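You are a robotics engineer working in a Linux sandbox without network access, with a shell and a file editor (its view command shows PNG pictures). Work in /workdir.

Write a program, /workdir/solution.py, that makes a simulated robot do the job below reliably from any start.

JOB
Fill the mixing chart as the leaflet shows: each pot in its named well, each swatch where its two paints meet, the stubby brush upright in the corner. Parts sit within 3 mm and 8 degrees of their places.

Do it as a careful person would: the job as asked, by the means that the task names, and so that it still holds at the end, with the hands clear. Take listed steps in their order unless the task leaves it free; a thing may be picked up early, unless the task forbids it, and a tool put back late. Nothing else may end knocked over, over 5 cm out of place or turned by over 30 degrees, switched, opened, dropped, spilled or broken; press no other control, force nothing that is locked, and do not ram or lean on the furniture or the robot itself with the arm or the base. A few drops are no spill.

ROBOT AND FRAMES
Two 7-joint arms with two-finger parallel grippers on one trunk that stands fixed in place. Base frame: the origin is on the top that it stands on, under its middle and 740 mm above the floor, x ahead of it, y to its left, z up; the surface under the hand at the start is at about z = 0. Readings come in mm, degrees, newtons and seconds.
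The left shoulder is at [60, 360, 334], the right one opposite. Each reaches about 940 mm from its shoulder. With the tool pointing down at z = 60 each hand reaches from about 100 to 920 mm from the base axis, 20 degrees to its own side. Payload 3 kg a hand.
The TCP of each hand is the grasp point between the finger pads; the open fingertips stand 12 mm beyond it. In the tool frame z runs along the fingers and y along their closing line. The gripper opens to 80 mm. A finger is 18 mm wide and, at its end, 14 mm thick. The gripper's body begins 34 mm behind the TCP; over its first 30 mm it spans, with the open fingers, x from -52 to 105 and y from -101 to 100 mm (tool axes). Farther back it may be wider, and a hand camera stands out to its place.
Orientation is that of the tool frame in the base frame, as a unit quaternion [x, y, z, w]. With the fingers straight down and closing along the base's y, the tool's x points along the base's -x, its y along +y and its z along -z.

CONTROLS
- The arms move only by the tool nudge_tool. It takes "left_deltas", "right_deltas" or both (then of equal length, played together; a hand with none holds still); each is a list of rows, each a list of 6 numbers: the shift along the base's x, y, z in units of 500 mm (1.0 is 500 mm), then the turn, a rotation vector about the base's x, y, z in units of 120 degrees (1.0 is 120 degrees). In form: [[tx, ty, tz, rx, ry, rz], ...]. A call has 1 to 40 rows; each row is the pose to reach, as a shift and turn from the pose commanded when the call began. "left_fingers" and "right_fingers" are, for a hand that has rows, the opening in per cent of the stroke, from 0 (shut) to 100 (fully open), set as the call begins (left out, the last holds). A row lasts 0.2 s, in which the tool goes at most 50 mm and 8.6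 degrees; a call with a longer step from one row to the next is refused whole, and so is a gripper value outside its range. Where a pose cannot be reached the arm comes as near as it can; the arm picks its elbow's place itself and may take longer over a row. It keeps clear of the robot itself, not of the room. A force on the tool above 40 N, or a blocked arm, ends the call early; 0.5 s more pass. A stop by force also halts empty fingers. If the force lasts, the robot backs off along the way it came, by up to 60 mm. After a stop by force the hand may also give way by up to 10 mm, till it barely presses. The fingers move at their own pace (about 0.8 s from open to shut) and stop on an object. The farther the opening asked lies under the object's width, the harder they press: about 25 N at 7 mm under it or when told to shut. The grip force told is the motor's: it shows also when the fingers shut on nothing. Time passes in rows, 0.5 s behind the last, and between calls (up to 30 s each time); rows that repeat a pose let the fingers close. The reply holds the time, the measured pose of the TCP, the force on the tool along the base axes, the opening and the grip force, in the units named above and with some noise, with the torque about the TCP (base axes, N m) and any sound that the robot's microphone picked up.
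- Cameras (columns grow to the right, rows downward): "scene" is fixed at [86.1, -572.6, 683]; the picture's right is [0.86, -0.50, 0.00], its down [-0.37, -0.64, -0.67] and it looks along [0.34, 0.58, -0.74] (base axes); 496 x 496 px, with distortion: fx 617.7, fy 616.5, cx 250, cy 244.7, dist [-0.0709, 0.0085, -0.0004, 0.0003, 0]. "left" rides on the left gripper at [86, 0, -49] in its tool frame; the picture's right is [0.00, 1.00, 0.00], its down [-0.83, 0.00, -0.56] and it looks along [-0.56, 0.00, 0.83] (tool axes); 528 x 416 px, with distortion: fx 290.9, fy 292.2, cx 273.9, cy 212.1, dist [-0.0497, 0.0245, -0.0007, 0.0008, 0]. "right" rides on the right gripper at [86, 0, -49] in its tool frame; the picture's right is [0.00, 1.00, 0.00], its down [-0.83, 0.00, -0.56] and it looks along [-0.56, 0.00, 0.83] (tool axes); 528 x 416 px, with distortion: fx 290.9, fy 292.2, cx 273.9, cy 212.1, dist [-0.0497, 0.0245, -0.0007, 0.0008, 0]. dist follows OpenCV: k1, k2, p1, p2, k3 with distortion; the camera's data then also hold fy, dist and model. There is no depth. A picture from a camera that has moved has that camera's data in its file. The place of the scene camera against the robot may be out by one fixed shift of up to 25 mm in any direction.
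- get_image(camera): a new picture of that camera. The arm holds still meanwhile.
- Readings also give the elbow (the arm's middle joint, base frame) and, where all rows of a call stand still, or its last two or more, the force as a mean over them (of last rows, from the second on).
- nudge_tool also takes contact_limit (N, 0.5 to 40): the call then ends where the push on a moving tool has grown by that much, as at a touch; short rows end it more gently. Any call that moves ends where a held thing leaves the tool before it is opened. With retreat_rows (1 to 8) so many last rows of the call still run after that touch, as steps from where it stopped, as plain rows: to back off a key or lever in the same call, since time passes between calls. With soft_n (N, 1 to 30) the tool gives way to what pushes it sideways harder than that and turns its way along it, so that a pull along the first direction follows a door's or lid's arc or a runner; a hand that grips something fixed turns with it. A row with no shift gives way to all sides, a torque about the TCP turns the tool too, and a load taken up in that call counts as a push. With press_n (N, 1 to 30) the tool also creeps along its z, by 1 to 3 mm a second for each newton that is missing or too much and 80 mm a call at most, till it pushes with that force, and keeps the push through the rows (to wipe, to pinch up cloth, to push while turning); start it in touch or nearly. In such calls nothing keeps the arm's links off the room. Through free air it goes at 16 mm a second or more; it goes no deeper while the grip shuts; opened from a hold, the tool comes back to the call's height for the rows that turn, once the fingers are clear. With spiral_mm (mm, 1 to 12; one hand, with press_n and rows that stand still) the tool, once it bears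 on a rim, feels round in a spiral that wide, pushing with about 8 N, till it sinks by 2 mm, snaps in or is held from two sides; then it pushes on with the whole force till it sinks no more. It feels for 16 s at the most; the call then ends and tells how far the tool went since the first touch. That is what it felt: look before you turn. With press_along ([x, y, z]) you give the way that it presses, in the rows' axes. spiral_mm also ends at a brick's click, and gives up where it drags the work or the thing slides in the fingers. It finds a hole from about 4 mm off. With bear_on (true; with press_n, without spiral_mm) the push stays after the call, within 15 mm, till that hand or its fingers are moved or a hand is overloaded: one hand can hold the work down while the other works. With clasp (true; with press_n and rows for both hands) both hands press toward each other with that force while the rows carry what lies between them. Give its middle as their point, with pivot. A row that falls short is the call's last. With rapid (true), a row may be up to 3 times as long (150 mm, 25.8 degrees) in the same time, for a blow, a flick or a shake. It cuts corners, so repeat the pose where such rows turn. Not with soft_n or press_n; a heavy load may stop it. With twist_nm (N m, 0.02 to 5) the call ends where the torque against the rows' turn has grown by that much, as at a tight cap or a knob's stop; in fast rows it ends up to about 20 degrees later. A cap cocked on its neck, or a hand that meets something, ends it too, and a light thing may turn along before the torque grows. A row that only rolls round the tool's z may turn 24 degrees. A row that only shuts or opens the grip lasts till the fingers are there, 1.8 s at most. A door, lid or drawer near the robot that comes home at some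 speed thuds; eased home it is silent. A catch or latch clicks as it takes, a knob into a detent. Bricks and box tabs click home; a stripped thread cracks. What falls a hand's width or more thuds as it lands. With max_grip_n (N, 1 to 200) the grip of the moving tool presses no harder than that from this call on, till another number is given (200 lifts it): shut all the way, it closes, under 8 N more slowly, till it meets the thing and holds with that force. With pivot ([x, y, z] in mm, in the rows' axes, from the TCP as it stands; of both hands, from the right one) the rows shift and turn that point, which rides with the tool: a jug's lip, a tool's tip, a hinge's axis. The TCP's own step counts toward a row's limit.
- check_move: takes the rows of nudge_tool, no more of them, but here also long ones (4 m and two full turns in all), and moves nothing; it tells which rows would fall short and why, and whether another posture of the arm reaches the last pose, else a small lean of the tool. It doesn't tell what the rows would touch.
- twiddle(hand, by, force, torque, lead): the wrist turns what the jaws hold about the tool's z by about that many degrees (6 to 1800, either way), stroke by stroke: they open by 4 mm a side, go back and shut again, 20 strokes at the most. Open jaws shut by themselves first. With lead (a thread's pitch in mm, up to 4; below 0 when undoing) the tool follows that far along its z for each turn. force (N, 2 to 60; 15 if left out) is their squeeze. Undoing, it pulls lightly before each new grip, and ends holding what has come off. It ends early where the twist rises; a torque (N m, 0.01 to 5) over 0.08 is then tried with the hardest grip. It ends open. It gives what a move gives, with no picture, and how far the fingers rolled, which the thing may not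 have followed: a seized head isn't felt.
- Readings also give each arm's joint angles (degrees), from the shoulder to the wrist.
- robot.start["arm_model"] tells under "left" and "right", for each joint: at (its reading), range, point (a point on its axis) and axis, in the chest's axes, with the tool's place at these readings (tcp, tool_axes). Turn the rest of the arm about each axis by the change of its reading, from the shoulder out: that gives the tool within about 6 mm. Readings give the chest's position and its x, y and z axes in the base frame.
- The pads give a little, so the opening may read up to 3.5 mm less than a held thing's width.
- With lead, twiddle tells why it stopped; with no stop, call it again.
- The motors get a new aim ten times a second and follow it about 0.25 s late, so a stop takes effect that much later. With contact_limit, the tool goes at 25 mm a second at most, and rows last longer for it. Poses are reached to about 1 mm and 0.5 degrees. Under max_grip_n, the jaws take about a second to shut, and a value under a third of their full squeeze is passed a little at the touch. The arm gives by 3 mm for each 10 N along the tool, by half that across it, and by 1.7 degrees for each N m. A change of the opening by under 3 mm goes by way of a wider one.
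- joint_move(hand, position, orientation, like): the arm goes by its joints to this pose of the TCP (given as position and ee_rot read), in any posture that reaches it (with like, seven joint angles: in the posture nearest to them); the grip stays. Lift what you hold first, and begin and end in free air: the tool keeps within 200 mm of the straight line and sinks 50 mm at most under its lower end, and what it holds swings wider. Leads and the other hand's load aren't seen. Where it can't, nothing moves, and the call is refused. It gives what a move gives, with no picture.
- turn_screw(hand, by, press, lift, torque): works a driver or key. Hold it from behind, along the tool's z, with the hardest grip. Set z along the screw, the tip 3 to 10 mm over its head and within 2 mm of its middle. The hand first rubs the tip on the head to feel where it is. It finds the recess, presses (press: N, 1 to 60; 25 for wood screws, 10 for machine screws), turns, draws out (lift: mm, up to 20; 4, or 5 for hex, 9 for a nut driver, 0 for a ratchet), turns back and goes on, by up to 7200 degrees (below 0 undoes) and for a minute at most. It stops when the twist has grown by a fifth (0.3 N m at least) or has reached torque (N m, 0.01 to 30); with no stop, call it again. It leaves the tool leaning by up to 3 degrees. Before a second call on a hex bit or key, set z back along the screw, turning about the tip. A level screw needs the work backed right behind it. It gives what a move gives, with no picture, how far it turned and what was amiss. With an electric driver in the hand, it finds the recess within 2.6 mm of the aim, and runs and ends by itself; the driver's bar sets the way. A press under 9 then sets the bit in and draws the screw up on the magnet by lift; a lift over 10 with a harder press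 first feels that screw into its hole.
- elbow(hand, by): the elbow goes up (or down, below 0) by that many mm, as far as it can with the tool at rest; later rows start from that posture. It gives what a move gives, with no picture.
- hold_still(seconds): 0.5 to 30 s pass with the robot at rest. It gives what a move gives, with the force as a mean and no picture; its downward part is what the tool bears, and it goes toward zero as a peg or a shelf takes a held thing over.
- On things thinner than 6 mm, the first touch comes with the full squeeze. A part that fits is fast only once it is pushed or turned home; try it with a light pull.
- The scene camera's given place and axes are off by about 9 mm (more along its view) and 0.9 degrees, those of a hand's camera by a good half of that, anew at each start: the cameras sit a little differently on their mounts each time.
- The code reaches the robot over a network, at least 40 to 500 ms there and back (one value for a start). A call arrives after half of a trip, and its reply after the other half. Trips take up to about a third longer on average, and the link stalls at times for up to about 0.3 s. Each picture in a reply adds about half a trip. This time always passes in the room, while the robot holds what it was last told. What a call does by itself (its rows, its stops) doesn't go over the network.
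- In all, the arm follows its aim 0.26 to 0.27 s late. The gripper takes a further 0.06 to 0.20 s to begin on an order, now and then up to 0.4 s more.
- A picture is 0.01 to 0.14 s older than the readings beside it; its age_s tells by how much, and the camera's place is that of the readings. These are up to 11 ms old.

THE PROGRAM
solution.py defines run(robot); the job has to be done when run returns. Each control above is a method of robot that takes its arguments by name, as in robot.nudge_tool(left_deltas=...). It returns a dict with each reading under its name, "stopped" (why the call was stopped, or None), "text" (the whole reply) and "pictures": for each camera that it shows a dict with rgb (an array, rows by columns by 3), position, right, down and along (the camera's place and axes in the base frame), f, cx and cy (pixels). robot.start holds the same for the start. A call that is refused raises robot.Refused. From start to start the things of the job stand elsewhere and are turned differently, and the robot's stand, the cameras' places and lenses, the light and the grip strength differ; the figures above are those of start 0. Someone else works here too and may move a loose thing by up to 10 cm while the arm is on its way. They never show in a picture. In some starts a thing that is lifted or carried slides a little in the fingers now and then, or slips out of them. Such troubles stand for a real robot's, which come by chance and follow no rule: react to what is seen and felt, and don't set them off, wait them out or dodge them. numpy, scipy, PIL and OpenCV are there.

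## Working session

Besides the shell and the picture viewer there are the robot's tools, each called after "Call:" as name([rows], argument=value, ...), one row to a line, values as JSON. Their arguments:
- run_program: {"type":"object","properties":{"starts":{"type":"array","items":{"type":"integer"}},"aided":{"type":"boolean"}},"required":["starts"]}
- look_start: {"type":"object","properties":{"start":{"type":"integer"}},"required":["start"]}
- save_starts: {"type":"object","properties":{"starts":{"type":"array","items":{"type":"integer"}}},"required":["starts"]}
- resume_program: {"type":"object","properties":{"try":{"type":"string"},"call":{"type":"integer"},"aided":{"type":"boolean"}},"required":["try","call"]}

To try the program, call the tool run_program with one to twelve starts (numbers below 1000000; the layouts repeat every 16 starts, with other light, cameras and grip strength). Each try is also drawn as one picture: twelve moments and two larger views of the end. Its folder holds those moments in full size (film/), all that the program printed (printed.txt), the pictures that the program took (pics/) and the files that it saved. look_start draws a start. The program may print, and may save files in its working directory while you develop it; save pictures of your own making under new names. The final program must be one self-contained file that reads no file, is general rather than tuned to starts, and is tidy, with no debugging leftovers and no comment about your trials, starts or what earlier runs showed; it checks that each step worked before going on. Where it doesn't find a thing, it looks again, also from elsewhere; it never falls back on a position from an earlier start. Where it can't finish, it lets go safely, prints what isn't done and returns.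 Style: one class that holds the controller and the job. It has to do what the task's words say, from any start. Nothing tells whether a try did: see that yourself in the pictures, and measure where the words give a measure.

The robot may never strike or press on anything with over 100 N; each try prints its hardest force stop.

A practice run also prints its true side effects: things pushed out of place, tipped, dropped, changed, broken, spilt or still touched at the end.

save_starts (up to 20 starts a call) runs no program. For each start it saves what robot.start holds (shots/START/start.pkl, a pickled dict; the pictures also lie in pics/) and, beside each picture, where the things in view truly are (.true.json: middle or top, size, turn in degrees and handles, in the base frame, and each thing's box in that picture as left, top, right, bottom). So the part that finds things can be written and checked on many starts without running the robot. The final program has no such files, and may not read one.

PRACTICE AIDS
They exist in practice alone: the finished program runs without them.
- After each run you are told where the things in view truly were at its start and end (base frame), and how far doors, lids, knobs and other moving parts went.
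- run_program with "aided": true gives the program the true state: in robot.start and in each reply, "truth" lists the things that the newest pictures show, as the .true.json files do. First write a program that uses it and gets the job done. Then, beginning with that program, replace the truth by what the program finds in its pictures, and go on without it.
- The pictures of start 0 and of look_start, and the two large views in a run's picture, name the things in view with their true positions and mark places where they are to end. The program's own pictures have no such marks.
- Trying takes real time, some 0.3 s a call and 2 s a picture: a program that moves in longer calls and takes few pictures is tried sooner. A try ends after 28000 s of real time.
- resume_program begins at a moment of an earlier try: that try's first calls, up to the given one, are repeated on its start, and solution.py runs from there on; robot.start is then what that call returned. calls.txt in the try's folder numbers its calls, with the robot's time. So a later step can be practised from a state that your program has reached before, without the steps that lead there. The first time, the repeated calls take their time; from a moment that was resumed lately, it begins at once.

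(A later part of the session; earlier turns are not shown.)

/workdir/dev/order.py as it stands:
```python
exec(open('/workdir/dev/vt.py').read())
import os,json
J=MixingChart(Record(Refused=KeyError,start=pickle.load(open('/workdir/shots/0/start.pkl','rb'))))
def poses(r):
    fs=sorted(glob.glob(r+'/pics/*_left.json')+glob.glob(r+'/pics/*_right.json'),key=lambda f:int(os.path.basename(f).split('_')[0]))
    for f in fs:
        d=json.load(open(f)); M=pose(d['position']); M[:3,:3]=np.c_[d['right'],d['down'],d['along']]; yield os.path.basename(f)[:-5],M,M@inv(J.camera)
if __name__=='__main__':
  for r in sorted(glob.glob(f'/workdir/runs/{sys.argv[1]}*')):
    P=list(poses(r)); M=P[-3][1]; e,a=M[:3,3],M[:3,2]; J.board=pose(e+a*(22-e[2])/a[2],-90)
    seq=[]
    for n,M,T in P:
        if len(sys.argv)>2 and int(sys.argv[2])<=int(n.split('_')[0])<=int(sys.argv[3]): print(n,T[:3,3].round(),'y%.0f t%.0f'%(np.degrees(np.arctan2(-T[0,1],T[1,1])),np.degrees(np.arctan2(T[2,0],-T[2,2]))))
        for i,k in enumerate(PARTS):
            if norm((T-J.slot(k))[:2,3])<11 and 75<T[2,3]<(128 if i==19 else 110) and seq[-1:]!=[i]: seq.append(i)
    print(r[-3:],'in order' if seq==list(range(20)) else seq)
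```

```bash
cd /workdir && cat > dev/probe_stop.py <<'E'
def run(robot):
    print(robot.start["text"])
    print("stopped:", robot.start.get("stopped"))
    for camera in ("scene", "left", "right"):
        robot.get_image(camera=camera)
E
cp dev/probe_stop.py solution.py; awk '{printf "%s:%s:%s ", $1,$2,substr($4,1,1)}' runs/037_start265/calls.txt | cut -c800-4200; echo; python3 dev/order.py 037_start265 258 420
```

```text
.1:j 80:178.3:j 81:180.1:n 82:181.4:h 83:181.6:g 84:182.8:n 85:185.6:n 86:187.4:n 87:188.8:n 88:190.0:j 89:191.8:n 90:193.4:j 91:195.2:n 92:196.5:h 93:196.8:g 94:200.7:j 95:203.9:j 96:205.2:h 97:205.4:g 98:208.9:j 99:212.1:j 100:213.3:h 101:213.6:g 102:219.5:j 103:220.8:h 104:221.1:g 105:224.7:j 106:227.8:j 107:229.1:h 108:229.3:g 109:232.6:j 110:235.5:j 111:236.8:h 112:237.1:g 113:245.1:j 114:247.0:j 115:249.6:j 116:250.8:h 117:251.1:g 118:252.8:j 119:254.0:h 120:254.3:g 121:256.7:j 122:257.9:h 123:258.2:g 124:260.1:j 125:261.4:h 126:261.6:g 127:264.0:j 128:266.0:j 129:268.3:j 130:269.6:h 131:269.9:g 132:271.6:j 133:272.8:h 134:273.1:g 135:275.1:j 136:276.5:h 137:276.7:g 138:278.6:j 139:279.9:h 140:280.1:g 141:300.9:j 142:303.1:j 143:305.5:j 144:307.3:j 145:309.1:j 146:320.6:j 147:323.6:j 148:326.2:j 149:342.1:j 150:345.3:j 151:347.2:j 152:349.0:j 153:350.6:n 154:351.8:h 155:352.1:g 156:353.3:n 157:356.1:n 158:357.7:n 159:358.9:n 160:362.0:j 161:364.9:j 162:367.1:j 163:368.3:h 164:368.6:g 165:371.6:n 166:373.2:n 167:374.8:n 168:376.0:n 169:377.3:h 170:377.5:g 171:387.6:j 172:389.8:j 173:391.4:j 174:393.1:j 175:394.7:n 176:396.0:h 177:396.2:g 178:397.5:n 179:400.3:n 180:402.1:n 181:403.4:n 182:406.1:j 183:408.0:j 184:409.9:j 185:411.1:h 186:411.4:g 187:414.4:n 188:416.0:n 189:417.6:n 190:419.0:n 191:420.2:h 192:420.5:g 193:446.8:j 194:448.7:j 195:451.0:j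 196:452.8:j 197:454.7:j 198:457.3:j 199:459.0:j 200:482.4:j 201:484.8:j 202:486.4:n 203:487.6:h 204:487.9:g 205:489.2:n 206:492.0:n 207:493.7:n 208:494.9:n 209:498.1:j 210:500.8:j 211:502.0:h 212:502.3:g 213:506.1:n 214:507.7:n 215:509.2:n 216:510.4:n 217:511.7:h 218:511.9:g 219:520.0:j 220:521.5:n 221:522.7:h 222:523.0:g 223:524.2:n 224:527.0:n 225:528.6:n 226:530.0:n 227:532.7:j 228:535.7:j 229:538.6:j 230:539.8:h 231:540.1:g 232:543.0:n 233:544.9:n 234:546.4:n 235:547.8:n 236:549.1:h 237:549.4:g 238:551.9:j 239:553.4:j 240:555.1:n 241:556.4:h 242:556.6:g 243:557.9:n 244:560.7:n 245:562.3:n 246:563.7:n 247:566.0:j 248:568.0:j 249:569.3:h 250:569.5:g 251:572.3:n 252:574.0:n 253:575.0:n 254:577.0:n 255:578.5:n 256:579.7:n 257:581.0:h 258:581.3:g 259:592.7:j 260:595.0:j 261:597.4:j 262:599.3:n 263:600.5:h 264:600.8:g 265:602.0:n 266:604.8:n 267:606.6:n 268:607.8:n 269:610.4:j 270:611.6:h 271:611.9:g 272:614.9:n 273:617.0:n 274:618.5:n 275:619.9:n 276:621.1:h 277:621.4:g 278:624.0:j 279:625.7:j 280:627.3:n 281:628.6:h 282:628.8:g 283:630.1:n 284:632.9:n 285:634.6:n 286:635.8:n 287:637.5:j 288:638.8:h 289:639.0:g 290:642.1:n 291:644.1:n 292:645.7:n 293:647.1:n 294:648.4:h 295:648.6:g 296:651.9:j 297:653.9:j 298:655.5:n 299:656.7:h 300:657.0:g 301:658.3:n 302:661.0:n 303:662.6:n 304:664.0:n 305:666.3:j 306:668.3:j 307:669.6:h 308:669.9:g 309:672.6:n 310:674.1:n 311:675.1:n 312:677.2:n 313:678.8:n 314:680.1:n 315:681.4:h 316:681.6:g 317:690.8:j 318:693.1:n 319:694.4:h 320:694.6:g 321:695.9:n 322:698.6:n 323:700.4:n 324:701.6:n 325:703.4:j 326:704.6:h 327:704.9:g 328:707.9:n 329:710.1:n 330:711.7:n 331:712.8:n 332:714.1:h 333:714.4:g 334:719.9:j 335:721.5:n 336:722.8:h 337:723.0:g 338:724.2:n 339:727.0:n 340:728.8:n 341:730.0:n 342:732.0:j 343:733.3:h 344:733.6:g 345:736.4:n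 346:738.5:n 347:740.2:n 348:741.6:n 349:742.9:h 350:743.1:g 351:749.6:j 352:751.8:j 353:753.4:n 354:754.6:h 355:754.9:g 356:756.1:n 357:758.9:n 358:760.7:n 359:761.9:n 360:764.6:j 361:767.0:j 362:769.2:j 363:770.5:h 364:770.

258_left [428. 628.  66.] y50 t15
265_left [427. 630.  66.] y50 t15
269_left [427. 629.  67.] y-39 t40
279_left [428. 628.  71.] y-129 t-28
285_left [428. 629.  71.] y-129 t-28
290_left [435. 639.  75.] y-144 t0
299_left [421. 234.  90.] y165 t-0
307_left [421. 232.  90.] y165 t-1
314_left [188. 324.  85.] y-30 t51
321_left [425. 171. 100.] y-30 t51
327_left [425. 169.  99.] y-30 t51
332_left [516. 228.  76.] y-15 t-0
340_left [422. 110.  91.] y-30 t-0
346_left [420. 109.  90.] y-30 t0
351_left [319. 565.  76.] y45 t-0
360_left [421.  48.  89.] y-30 t0
368_left [422.  47.  90.] y-30 t-0
372_left [439. 417.  75.] y-45 t40
380_left [369. 297.  90.] y-15 t40
386_left [368. 296.  88.] y-15 t39
390_left [288. 427.  75.] y15 t28
397_left [319. 298.  90.] y-15 t28
404_left [319. 295.  90.] y-15 t28
409_left [ 77. 497.  76.] y75 t54
418_left [269. 298.  91.] y-90 t54
265 in order
```

Call:
resume_program(try="037_start251", call=103)

```text
start 251: the program ran to its end; ended at 173 s after 3 calls; force stops 1, the hardest at 40 N; side effects: mix brush is still touched; picture: runs/038_start251/film.png
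truly, at the start (base frame, mm): yellow sample pot middle [395.0, 444.0, 17.0], turned 179.0 degrees; magenta sample pot middle [259.0, 485.0, 17.0], turned -126.0 degrees; green sample pot middle [503.0, 115.0, 17.0], turned -19.0 degrees; black sample pot middle [175.0, 434.0, 17.0], turned -88.0 degrees; white sample pot middle [432.0, 517.0, 17.0], turned -104.0 degrees; blue sample pot middle [423.0, 659.0, 17.0], turned -139.0 degrees; red sample pot middle [553.0, 446.0, 17.0], turned 21.0 degrees; cream swatch middle [379.0, -25.0, 10.0], turned 172.0 degrees; pale pink swatch middle [287.0, -67.0, 10.0], turned 165.0 degrees; mint swatch middle [470.0, -93.0, 10.0], turned -7.0 degrees; grey swatch middle [170.0, 172.0, 10.0], turned -59.0 degrees; leaf green swatch middle [505.0, -304.0, 10.0], turned 114.0 degrees; violet swatch middle [404.0, -111.0, 10.0], turned 68.0 degrees; teal swatch middle [192.0, -146.0, 10.0], turned -100.0 degrees; navy swatch middle [287.0, -153.0, 10.0], turned 17.0 degrees; orange swatch middle [325.0, -265.0, 10.0], turned -166.0 degrees
truly, at the end (base frame, mm): yellow sample pot middle [429.0, 425.0, 15.0], turned -120.0 degrees; magenta sample pot middle [259.0, 485.0, 17.0], turned -126.0 degrees; green sample pot middle [503.0, 115.0, 17.0], turned -19.0 degrees; black sample pot middle [175.0, 434.0, 17.0], turned -88.0 degrees; white sample pot middle [432.0, 517.0, 17.0], turned -104.0 degrees; blue sample pot middle [423.0, 659.0, 17.0], turned -139.0 degrees; cream swatch middle [379.0, -25.0, 10.0], turned 172.0 degrees; pale pink swatch middle [287.0, -67.0, 10.0], turned 165.0 degrees; mint swatch middle [470.0, -93.0, 10.0], turned -7.0 degrees; grey swatch middle [170.0, 172.0, 10.0], turned -59.0 degrees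; leaf green swatch middle [505.0, -304.0, 10.0], turned 114.0 degrees; violet swatch middle [404.0, -111.0, 10.0], turned 68.0 degrees; teal swatch middle [192.0, -146.0, 10.0], turned -100.0 degrees; navy swatch middle [287.0, -153.0, 10.0], turned 17.0 degrees; orange swatch middle [325.0, -265.0, 10.0], turned -166.0 degrees; crimson swatch middle [141.0, -140.0, 10.0], turned -78.0 degrees
t: 172.4
left_position: [431.5, 425.8, 81.2]
left_ee_rot: [0.235, 0.881, 0.101, -0.398]
left_contact_force: [-0.2, -0.2, 3.9]
left_ft_torque: [-0.12, 0.16, 0.02]
left_width: 79.6
left_grip_force: 0.0
left_joint angles: [4.8, 23.9, -4.8, 130.0, -20.8, 71.7, -15.4]
left_elbow: [263.7, 350.2, 592.4]
right_position: [339.6, -370.1, 469.6]
right_ee_rot: [-0.002, 1.0, 0.002, 0.0]
right_contact_force: [-0.6, -0.6, 0.5]
right_ft_torque: [0.02, 0.01, -0.01]
right_width: 80.0
right_grip_force: 0.0
right_joint angles: [-1.8, -50.8, -0.3, 141.3, 0.0, 89.5, -2.2]
right_elbow: [-133.5, -353.3, 598.6]
chest position: [0.1, 0.1, 334.1]
chest axes: [[1.0, 0.0, 0.0], [0.0, 1.0, 0.0], [0.0, 0.0, 1.0]]
stops so far: 1, the hardest at 40 N
stopped (left hand): the force on the tool passed its limit at 40 N (the readings are from after the stop); the commanded pose is now the measured one
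stopped: stopped (left hand): the force on the tool passed its limit at 40 N (the readings are from after the stop); the commanded pose is now the measured one
```

```bash
cd /workdir && cp dev/final_v11.py solution.py && ls runs/038_start251/pics runs/038_start251/film | tail -25; python3 - <<'E'
import glob,os,cv2,numpy as np
fs=['runs/037_start251/pics/%s.png'%n for n in ('086_left','093_left','102_left','114_left','117_left','122_left','132_left')]+sorted(glob.glob('runs/038_start251/pics/*_scene.png'))[-1:]
ims=[]
for f in fs:
    I=cv2.imread(f)
    I=cv2.resize(I,(528,416)) if 'scene' in f else I[::-1,::-1].copy()
    cv2.putText(I,os.path.basename(f),(5,22),0,.7,(0,0,255),2); ims.append(I)
cv2.imwrite('pics/m2.png',np.vstack([np.hstack(ims[i:i+4]) for i in range(0,len(ims),4)]))
E
python3 dev/order.py 037_start251 770 900 | tail -9
```

```text
runs/038_start251/film:
00_0s.png
01_22s.png
02_32s.png
03_50s.png
04_61s.png
05_73s.png
06_96s.png
07_108s.png
08_120s.png
09_152s.png
10_171s.png
11_173s.png

runs/038_start251/pics:
127_scene.json
127_scene.png
128_left.json
128_left.png
129_right.json
129_right.png
251 in order
```

View /workdir/pics/m2.png

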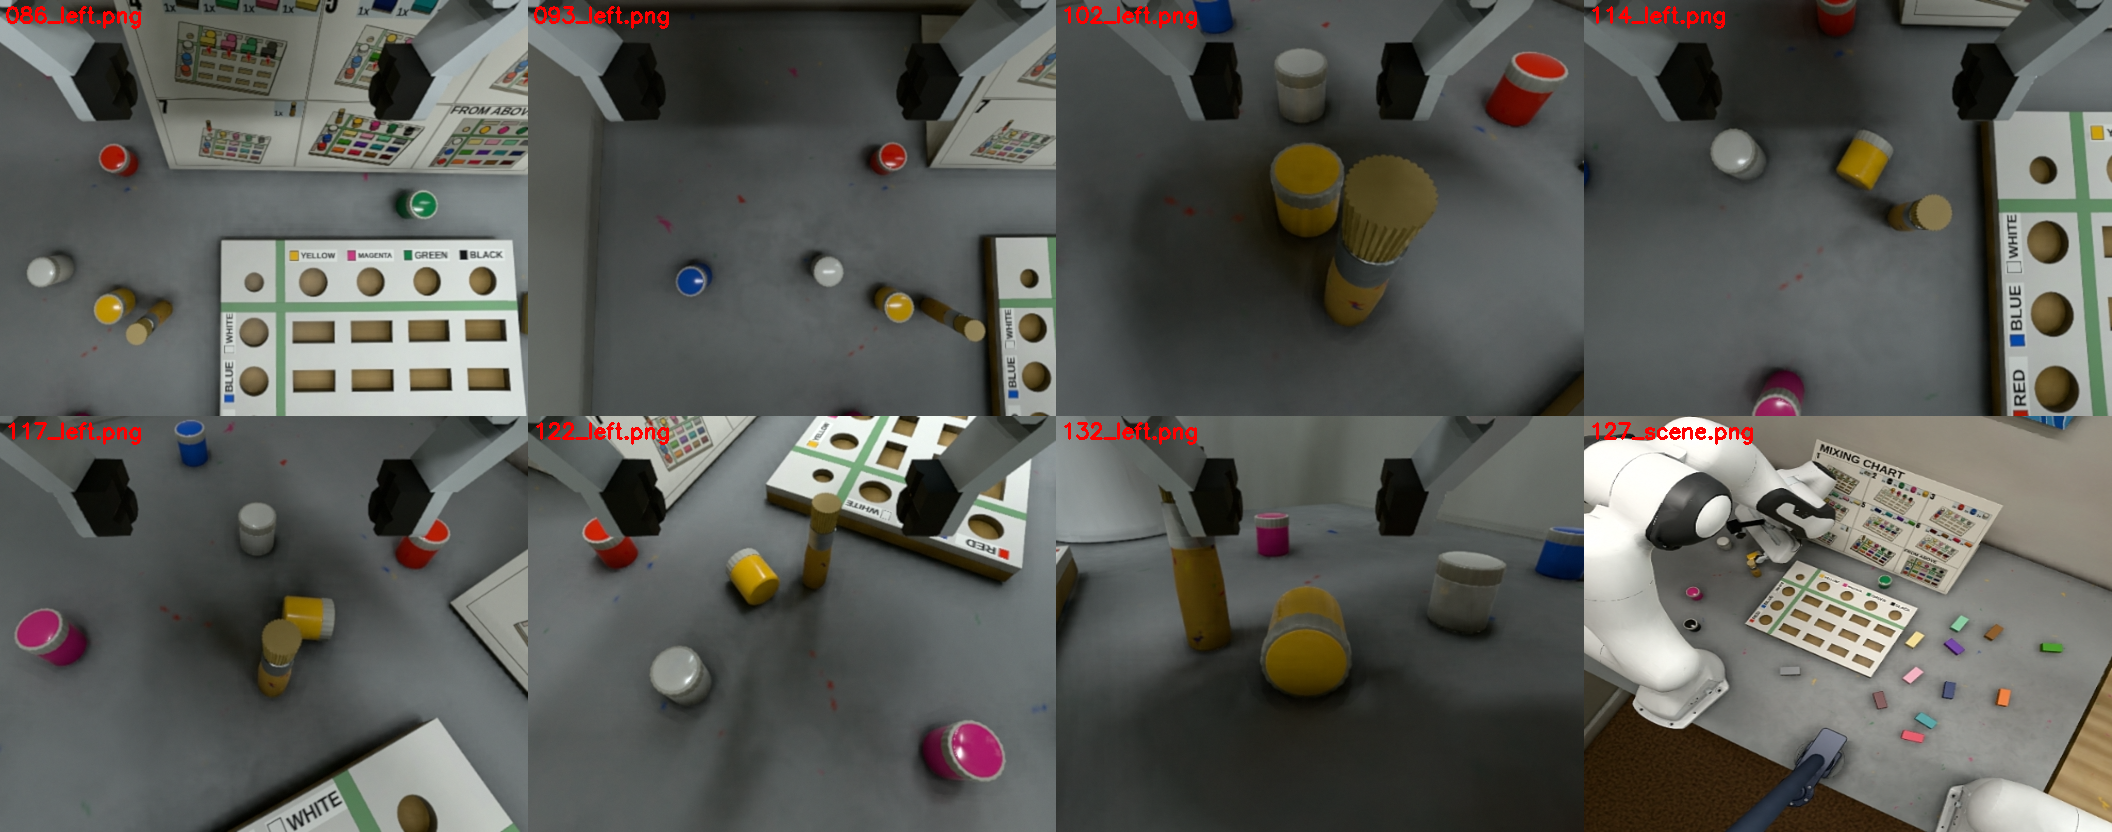

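View /workdir/runs/038_start251/film.png

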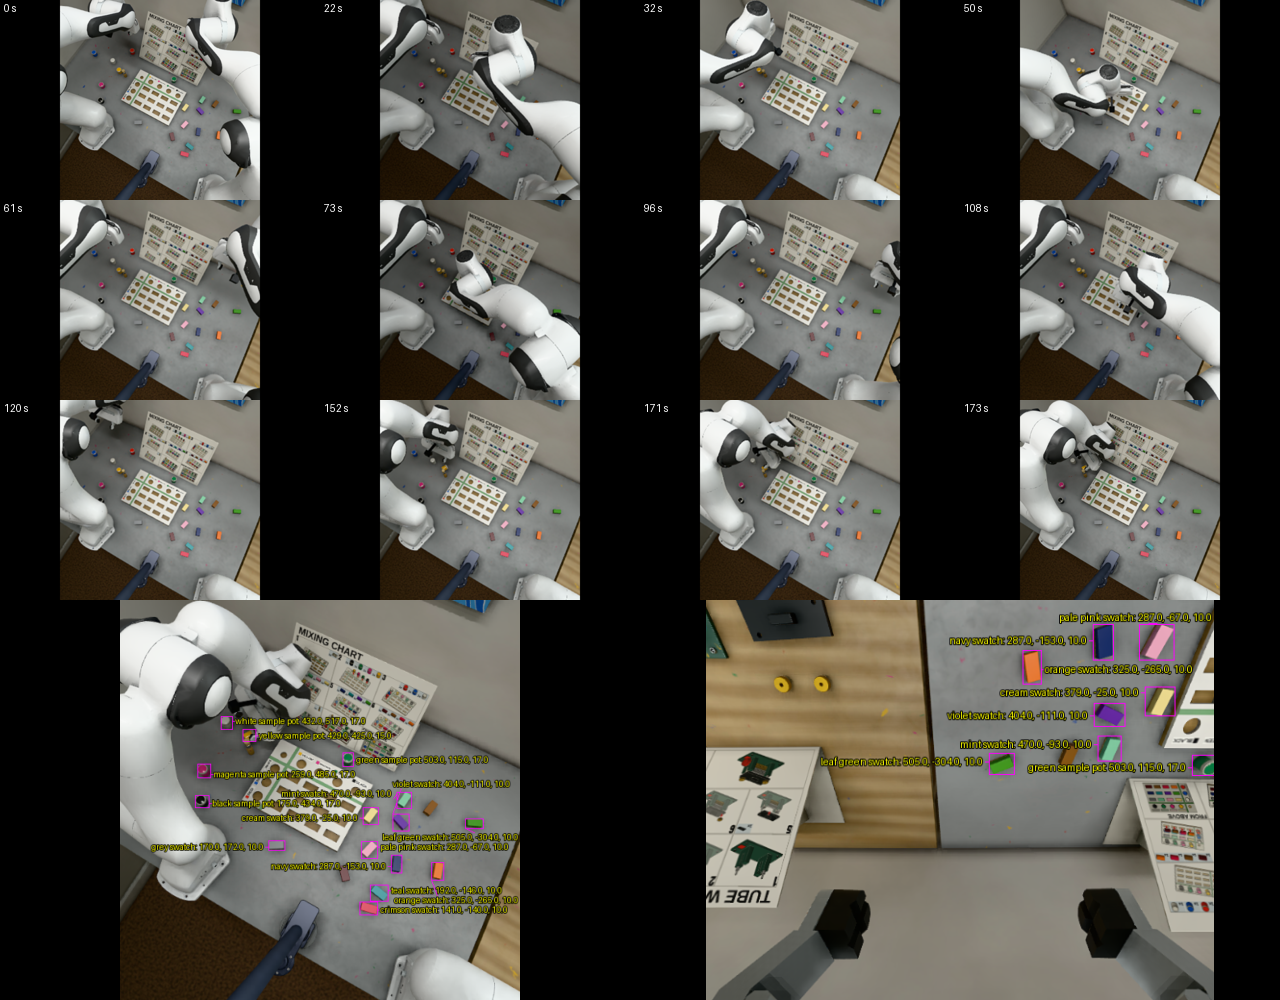

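```bash
cd /workdir && sed -n 1,157p solution.py; python3 dev/order.py 037_start251 600 900 | tail -9
```

```text
"""Fills the paint mixing chart with two arms, guided by the cameras on the hands.

Lengths are in mm and angles in degrees. A frame is a 4 x 4 pose, in the base frame unless its name says otherwise.
"""
from itertools import product
from types import SimpleNamespace as Record

import cv2
import numpy as np
from numpy.linalg import inv, norm
from scipy.optimize import least_squares, linear_sum_assignment
from scipy.sparse.csgraph import dijkstra
from scipy.spatial.transform import Rotation

HANDS = {"left": 1, "right": -1}
UP = np.array([0.0, 0.0, 1.0])
DOWN = np.diag([-1.0, 1.0, -1.0, 1.0])
STROKE, HOVER = 80.0, 50.0
VERGE = 40.0  # How far a wall may stand behind the line at which the table is seen to end.
STRIDE = (55,) * 6 + (110,)  # The most that each joint turns in one move.
BATCH = 100  # Frames traced at once, which bounds the memory used.

# The chart's frame lies in the middle of its top, with x to the reader's right and y away from the reader.
BOARD = np.array([320.0, 228.0, 22.0])
DEPTH, PLAY = 8.0, 1.15
COLUMNS, ROWS, CORNER = (-62, 0, 62, 124), (18, -32, -82), (-125, 70)

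# The leaflet's frame lies in the middle of its lower edge. Its panels form a cross of two rectangles (middle, size).
LEAFLET, LEAN, LEDGE = (420.0, 300.0), 30.0, 6.0
PANELS = (((0, 137.5, 0), (134, 262)), ((0, 137.5, 0), (402, 88)))

# A part's frame lies in its middle, with z up. A swatch is drawn by rectangles (height, what they lack of its size),
# a round part by rings (height, radius, whether an edge shows there).
SIZE = {"swatch": np.array([44.0, 22.0, 20.0]), "pot": np.array([30.0, 30.0, 35.0]),
        "brush": np.array([20.0, 20.0, 80.0])}
RECTANGLES = ((0.4, 1.0), (5.4, 0.15), (19.8, 0.3))
RINGS = {"pot": ((1.8, 14.6, 1), (26.6, 15.1, 1), (34.1, 15.05, 1), (34.6, 13.4, 1)),
         "brush": ((1.3, 10.0, 1), (32, 9.9, 0), (45.8, 8.6, 1), (61.8, 8.65, 1), (80, 9.05, 1))}
GRIP_HEIGHT = {"swatch": 22.5, "pot": 26.0, "brush": 53.0}

# Rounds of ever more awkward grasps: the fingers' tilts, skews, shifts and gaps, how far short of a full hold they
# stop, and the cost that ends the search.
SKEWS = (0, -8, 8, -16, 16, -28, 28)
GRASPS = (((0,), (0,), (0,), (16,), 0, 90),
          ((-15, 0, 15, 28), (0,), (0,), (16, 10), 0, 90),
          ((-28, 40, 48, 54), (0,), (0,), (16,), 0, 300),
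          ((0, -20, 20, 40, 48, 54, 60), SKEWS, (0, -9, 9), (10,), 0, 300),
          ((-35, -32, 0, 48, 51, 54, 57), SKEWS, (0, -9, 9), (10,), 7, 0))

# The leaflet's steps: kind, place on the chart, and colour in linear light against the table's.
PARTS = {
    "yellow pot": ("pot", (COLUMNS[0], CORNER[1]), (4.4, 2.35, 0.01)),
    "magenta pot": ("pot", (COLUMNS[1], CORNER[1]), (3.6, 0.1, 1.15)),
    "green pot": ("pot", (COLUMNS[2], CORNER[1]), (0.01, 0.92, 0.26)),
    "black pot": ("pot", (COLUMNS[3], CORNER[1]), (0.02, 0.02, 0.02)),
    "white pot": ("pot", (CORNER[0], ROWS[0]), (3.9, 3.8, 3.6)),
    "blue pot": ("pot", (CORNER[0], ROWS[1]), (0.01, 0.48, 2.9)),
    "red pot": ("pot", (CORNER[0], ROWS[2]), (3.8, 0.06, 0.01)),
    "cream swatch": ("swatch", (COLUMNS[0], ROWS[0]), (3.7, 2.95, 1.25)),
    "pale pink swatch": ("swatch", (COLUMNS[1], ROWS[0]), (3.75, 1.75, 2.35)),
    "mint swatch": ("swatch", (COLUMNS[2], ROWS[0]), (1.07, 2.6, 1.67)),
    "grey swatch": ("swatch", (COLUMNS[3], ROWS[0]), (0.95, 0.96, 1.03)),
    "leaf green swatch": ("swatch", (COLUMNS[0], ROWS[1]), (0.24, 1.4, 0.03)),
    "violet swatch": ("swatch", (COLUMNS[1], ROWS[1]), (0.63, 0.12, 1.62)),
    "teal swatch": ("swatch", (COLUMNS[2], ROWS[1]), (0.01, 1.16, 1.3)),
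    "navy swatch": ("swatch", (COLUMNS[3], ROWS[1]), (0.02, 0.1, 0.6)),
    "orange swatch": ("swatch", (COLUMNS[0], ROWS[2]), (3.8, 0.8, 0.02)),
    "crimson swatch": ("swatch", (COLUMNS[1], ROWS[2]), (2.9, 0.03, 0.25)),
    "brown swatch": ("swatch", (COLUMNS[2], ROWS[2]), (1.07, 0.36, 0.02)),
    "maroon swatch": ("swatch", (COLUMNS[3], ROWS[2]), (0.52, 0.01, 0.04)),
    "brush": ("brush", CORNER, (2.4, 1.15, 0.08)),
}
PAINT, WOOD, LID, STEEL, BRISTLE = (np.nan,) * 3, (1.7, 0.95, 0.3), (3.3, 3.2, 2.9), (1.1, 1.1, 1.1), (2.2, 1.45, 0.45)


def pose(place=(0, 0, 0), yaw=0, pitch=0, roll=0):
    """Frames from places and angles; arrays give a stack of them."""
    angles = np.stack(np.broadcast_arrays(yaw, pitch, roll), -1)
    frame = np.tile(np.eye(4), np.broadcast_shapes(np.shape(place)[:-1], angles.shape[:-1]) + (1, 1))
    frame[..., :3, :3] = Rotation.from_euler("ZYX", angles, degrees=True).as_matrix()
    frame[..., :3, 3] = place
    return frame


def apply(frame, points):
    return np.asarray(points, float) @ np.swapaxes(frame[..., :3, :3], -1, -2) + frame[..., None, :3, 3]


def moved(frame, step):
    """The frame shifted by step[:3] and turned about its own origin by the rotation vector step[3:]."""
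    result = frame.copy()
    result[:3, :3] = Rotation.from_rotvec(step[3:], degrees=True).as_matrix() @ frame[:3, :3]
    result[:3, 3] += step[:3]
    return result


def between(start, end):
    """The step that moves one frame into the other."""
    turn = Rotation.from_matrix(end[..., :3, :3] @ np.swapaxes(start[..., :3, :3], -1, -2))
    return np.concatenate([end[..., :3, 3] - start[..., :3, 3], turn.as_rotvec(degrees=True)], -1)


def raised(frame, height):
    return pose(UP * height) @ frame


def level_axes(tool):
    """Level axes across and along the fingers' closing line, and the upright."""
    across = unit(np.cross(UP, tool[:3, 1]))
    return np.c_[across, np.cross(UP, across), UP]


def bearing(vector):
    return np.degrees(np.arctan2(vector[1], vector[0]))


def unit(vectors):
    return vectors / (norm(vectors, axis=-1, keepdims=True) + 1e-12)


def grid(*axes):
    return np.stack(np.meshgrid(*axes, indexing="ij"), -1).reshape(-1, len(axes)).astype(float)


def span(reach, step):
    return np.arange(-reach, reach + step / 2, step)


def solid(frame, size, radius=0.0, pad=0.0):
    """A box whose upright edges are rounded by radius, to be kept clear of by pad."""
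    return Record(frame=frame, half=np.asarray(size, float) / 2, radius=radius, pad=pad)


def block(low, high, **shape):
    return solid(pose(np.add(low, high) / 2), np.subtract(high, low), **shape)


class MixingChart:
    """Sees the table, plans the arms' moves and fills the chart in the leaflet's order."""

    def __init__(self, robot):
        self.robot = robot
        self.troubles = (RuntimeError, ValueError, robot.Refused)
        self.state = dict(robot.start)
        self.models = {hand: {key: np.array(value, float) for key, value in robot.start["arm_model"][hand].items()}
                       for hand in HANDS}
        self.shapes, self.skins = self.draw_shapes(), self.draw_skins()
        self.fix = {hand: pose() for hand in HANDS}
        self.camera = inv(self.tool("right")) @ self.develop("right", robot.start["pictures"]["right"]).mount
        self.board = self.leaflet = None
        self.walls, self.table_edge, self.margin = [680.0, 540.0], -700.0, 25.0
        self.frames, self.lost, self.shunned, self.biases = {}, {}, [], {}
        self.active = self.load = self.aim = self.way_out = None

    # ---- Pictures and edge models ----

    @staticmethod
679_right [268.  47.  86.] y90 t-0
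685_right [266.  49.  87.] y89 t1
692_left [389. 397. 103.] y-0 t-0
699_left [422. 296. 118.] y-16 t-0
712_left [423. 295. 117.] y-16 t0
717_left [379. 170. 206.] y-0 t29
720_left [334. 137. 204.] y60 t9
723_left [334. 203. 204.] y-60 t10
251 in order
```

```bash
cd /workdir && sed -n 409,490p solution.py; sed -n 566,642p solution.py
```

```text
    # ---- What stands where ----

    def bounds(self):
        """How far ahead and to the left the arms may go: short of the table's ends, or as far as a part has got."""
        outlines = [apply(frame, self.shapes[PARTS[name][0]][0])[:, :2] - 2
                    for name, frame in {**self.lost, **self.frames}.items() if name in PARTS]
        return np.vstack([np.subtract(self.walls, (self.margin, self.margin + 5)), *outlines]).max(0)

    def fixtures(self):
        """The room and the robot's own stand, with the leaflet and the board once they are found."""
        (back, side), (ahead, left) = np.add(self.walls, VERGE), self.bounds()
        solids = [block((-2000, -2000, -100), (2000, 2000, 0)),
                  block((back, -2000, 0), (3000, 2000, 2000), pad=back - ahead),
                  block((-2000, side, 0), (2000, 3000, 2000), pad=side - left),
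                  block((-50, -50, 0), (50, 50, 90), radius=50, pad=4),
                  block((-100, -28, 85), (74, 28, 132), pad=4),
                  solid(pose((-55, 0, 475), pitch=-9), (36, 36, 720), radius=18, pad=10)]
        for y in (model["point"][0][1] for model in self.models.values()):
            solids += [block((-94, y - 96, 0), (134, y + 96, 28), radius=72, pad=2),
                       block((-80, y - 72, 0), (130, y + 72, 140), radius=70, pad=2),
                       block((-5, y - 65, 140), (125, y + 65, 400), radius=65, pad=2)]
        if self.leaflet is not None:
            solids.append(solid(self.leaflet @ pose((0, LEAFLET[1] / 2, -75)), (*LEAFLET, 150), pad=self.margin - 4))
        else:
            solids.append(block((400, -2000, 0), (3000, 2000, 285)))
        if self.board is not None:
            solids.append(solid(raised(self.board, -BOARD[2] / 2), BOARD + (5, 5, 0)))
        return solids

    def solids(self, but=None):
        """The fixtures and all known parts except one."""
        return self.fixtures() + [self.body_of(name, frame) for name, frame in self.frames.items() if name != but]

    @staticmethod
    def body_of(name, frame):
        kind = PARTS[name][0]
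        return solid(frame, SIZE[kind], SIZE[kind][0] / 2 * (kind in RINGS), pad=1.5)

    def slot(self, name, yaws=0):
        """The frame of a part that sits in its place."""
        kind, place, _ = PARTS[name]
        return self.board @ pose((*place, SIZE[kind][2] / 2 - DEPTH), yaws)

    def seated(self, name):
        if name not in self.frames:
            return False
        local, limit = inv(self.slot(name)) @ self.frames[name], np.cos(np.radians(5))
        square = PARTS[name][0] in RINGS or abs(local[0, 0]) > limit
        return norm(local[:3, 3]) < 2.5 and local[2, 2] > limit and square

    def vacant(self, name):
        """Whether no other part lies in or across a part's place."""
        others = [self.body_of(other, frame) for other, frame in self.frames.items() if other != name]
        return self.distance(apply(self.slot(name), self.skins[PARTS[name][0]][0] * 0.9), others).min() > 0

    @staticmethod
    def lowest(kind, frames):
        """The height of a part's lowest point."""
        upward = abs(frames[..., 2, :3])
        if kind in RINGS:
            upward = upward * (0, 0, 1) + norm(upward[..., :2], axis=-1, keepdims=True) * (1, 0, 0)
        return frames[..., 2, 3] - upward @ SIZE[kind] / 2

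    def settled(self, kind, frame):
        """The frame in which a part comes to rest on the table from there."""
        up = np.eye(3)[abs(frame[2, :3]).argmax()] if kind == "swatch" or abs(frame[2, 2]) > 0.7 else (1, 1, 0)
        turn = Rotation.align_vectors([UP], [frame[:3, :3] @ (frame[2, :3] * up)])[0].as_rotvec(degrees=True)
        frame = moved(frame, np.r_[0, 0, 0, turn])
        return raised(frame, -self.lowest(kind, frame))

    def over_board(self, points, border=0.0):
        return (abs(apply(inv(self.board), np.atleast_2d(points))[:, :2]) < BOARD[:2] / 2 + border).all(1)

    def move_board(self, seen):
        """Takes the board to be where it was seen, together with all that lies on it."""
        board = pose((*seen[:2, 3], BOARD[2]), bearing(seen[:3, 0]))
        for name, frame in self.frames.items():
            if self.over_board(frame[:3, 3]):
                self.frames[name] = board @ inv(self.board) @ frame
        self.board = board

    def table_points(self, gap):
        return max(amounts, default=0)

    def has_room(self, kind, frame):
        return self.distance(apply(frame, self.skins[kind][0] * 0.5) + 5 * UP, self.solids()[3:]).min() > 0

    def scan(self, views, tiles, least, tumbled=False):
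        """Looks for the parts that are not known within the tiles, and takes finds of at least that merit."""
        finds, gap = [], 4 if tumbled else 3

        def accept(bar):
            for find in sorted(finds, key=lambda entry: -entry.merit):
                if find.merit > bar and find.name not in self.frames and self.has_room(PARTS[find.name][0], find.frame):
                    self.frames[find.name] = find.frame
                    self.lost.pop(find.name, None)

        for tile in tiles:
            wanted = sorted({PARTS[name][0] for name in PARTS if name not in self.frames})
            if not wanted or self.clutter(tile, views) < 0.04:
                continue
            solids = self.solids()
            seen = self.views_of(tile + UP * 20, views, solids, 3)
            heights = 0 if tile[2] == 0 else (12, 6, 0, -4, -DEPTH) if tumbled else (0, -DEPTH)
            shifts = grid(span(21, gap), span(21, gap), heights)
            for kind, frames in ((kind, frames) for kind in wanted for frames in self.rests(kind, tumbled)):
                frame, support = self.search(kind, pose(tile) @ frames, seen[:2 + tumbled], solids, shifts, 0.57 * gap)
                if support > 0.3 and self.has_room(kind, frame):
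                    finds += self.identify(kind, frame, seen, solids)
            accept(0.45)
        accept(least)

    def lose(self, name):
        self.lost[name] = self.frames.pop(name)

    def track(self, name, views, least):
        """Fits a part anew; it counts as lost if it isn't about where it was, or has left its place on the chart."""
        kind, old, solids, seated = PARTS[name][0], self.frames[name], self.solids(name), self.seated(name)
        turns = span(16, 4) if kind == "swatch" or old[2, 2] < 0.9 else [0]
        frames = pose(old[:3, 3], turns) @ pose(-old[:3, 3]) @ old
        frame = old if seated else self.search(kind, frames, views, solids, grid(span(6, 1), span(6, 1), 0))[0]
        self.frames[name], support = self.refine(kind, frame, views, solids)
        if support < least or (seated and not self.seated(name)):
            self.lose(name)
        elif seated:
            self.frames[name] = old

    def review(self, views, needed=(), least=0.45):
        """Checks the needed parts, and all loose ones that the views show well."""
        for name, frame in list(self.frames.items()):
            near = [view for view in views if norm(view.frame[:3, 3] - frame[:3, 3]) < 300]
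            if name in needed:
                self.track(name, views, least)
            elif not self.seated(name):
                if self.support(PARTS[name][0], frame[None], near, self.solids(name))[1] > 50:
                    self.track(name, near, 0.25)

    def sort_names(self, views):
        """Deals out the names of the known parts anew where their colours, taken together, clearly ask for it."""
        table = np.full((len(self.frames), len(PARTS)), 99.0)
        for row, (name, frame) in zip(table, self.frames.items()):
            solids = self.solids(name)
            seen = self.views_of(frame[:3, 3] + UP * 20, views, solids, 3)
            for other, cost in self.colour_costs(PARTS[name][0], frame[None], seen, solids).items():
                row[list(PARTS).index(other)] = cost.item() - 0.5 * (other == name)
        self.frames = dict(zip((list(PARTS)[i] for i in linear_sum_assignment(table)[1]), self.frames.values()))

    @staticmethod
    def distance(points, solids):
        """From each point to the nearest of the solids, less its pad."""
        nearest = np.full(points.shape[:-1], np.inf)
        for body in solids:
            local = abs((points - body.frame[:3, 3]) @ body.frame[:3, :3]) - body.half
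            x, y, z = local[..., 0] + body.radius, local[..., 1] + body.radius, local[..., 2]
            flat = np.hypot(np.maximum(x, 0), np.maximum(y, 0)) + np.minimum(np.maximum(x, y), 0) - body.radius
            gap = np.hypot(np.maximum(flat, 0), np.maximum(z, 0)) + np.minimum(np.maximum(flat, z), 0)
            nearest = np.minimum(nearest, gap - body.pad)
        return nearest
```

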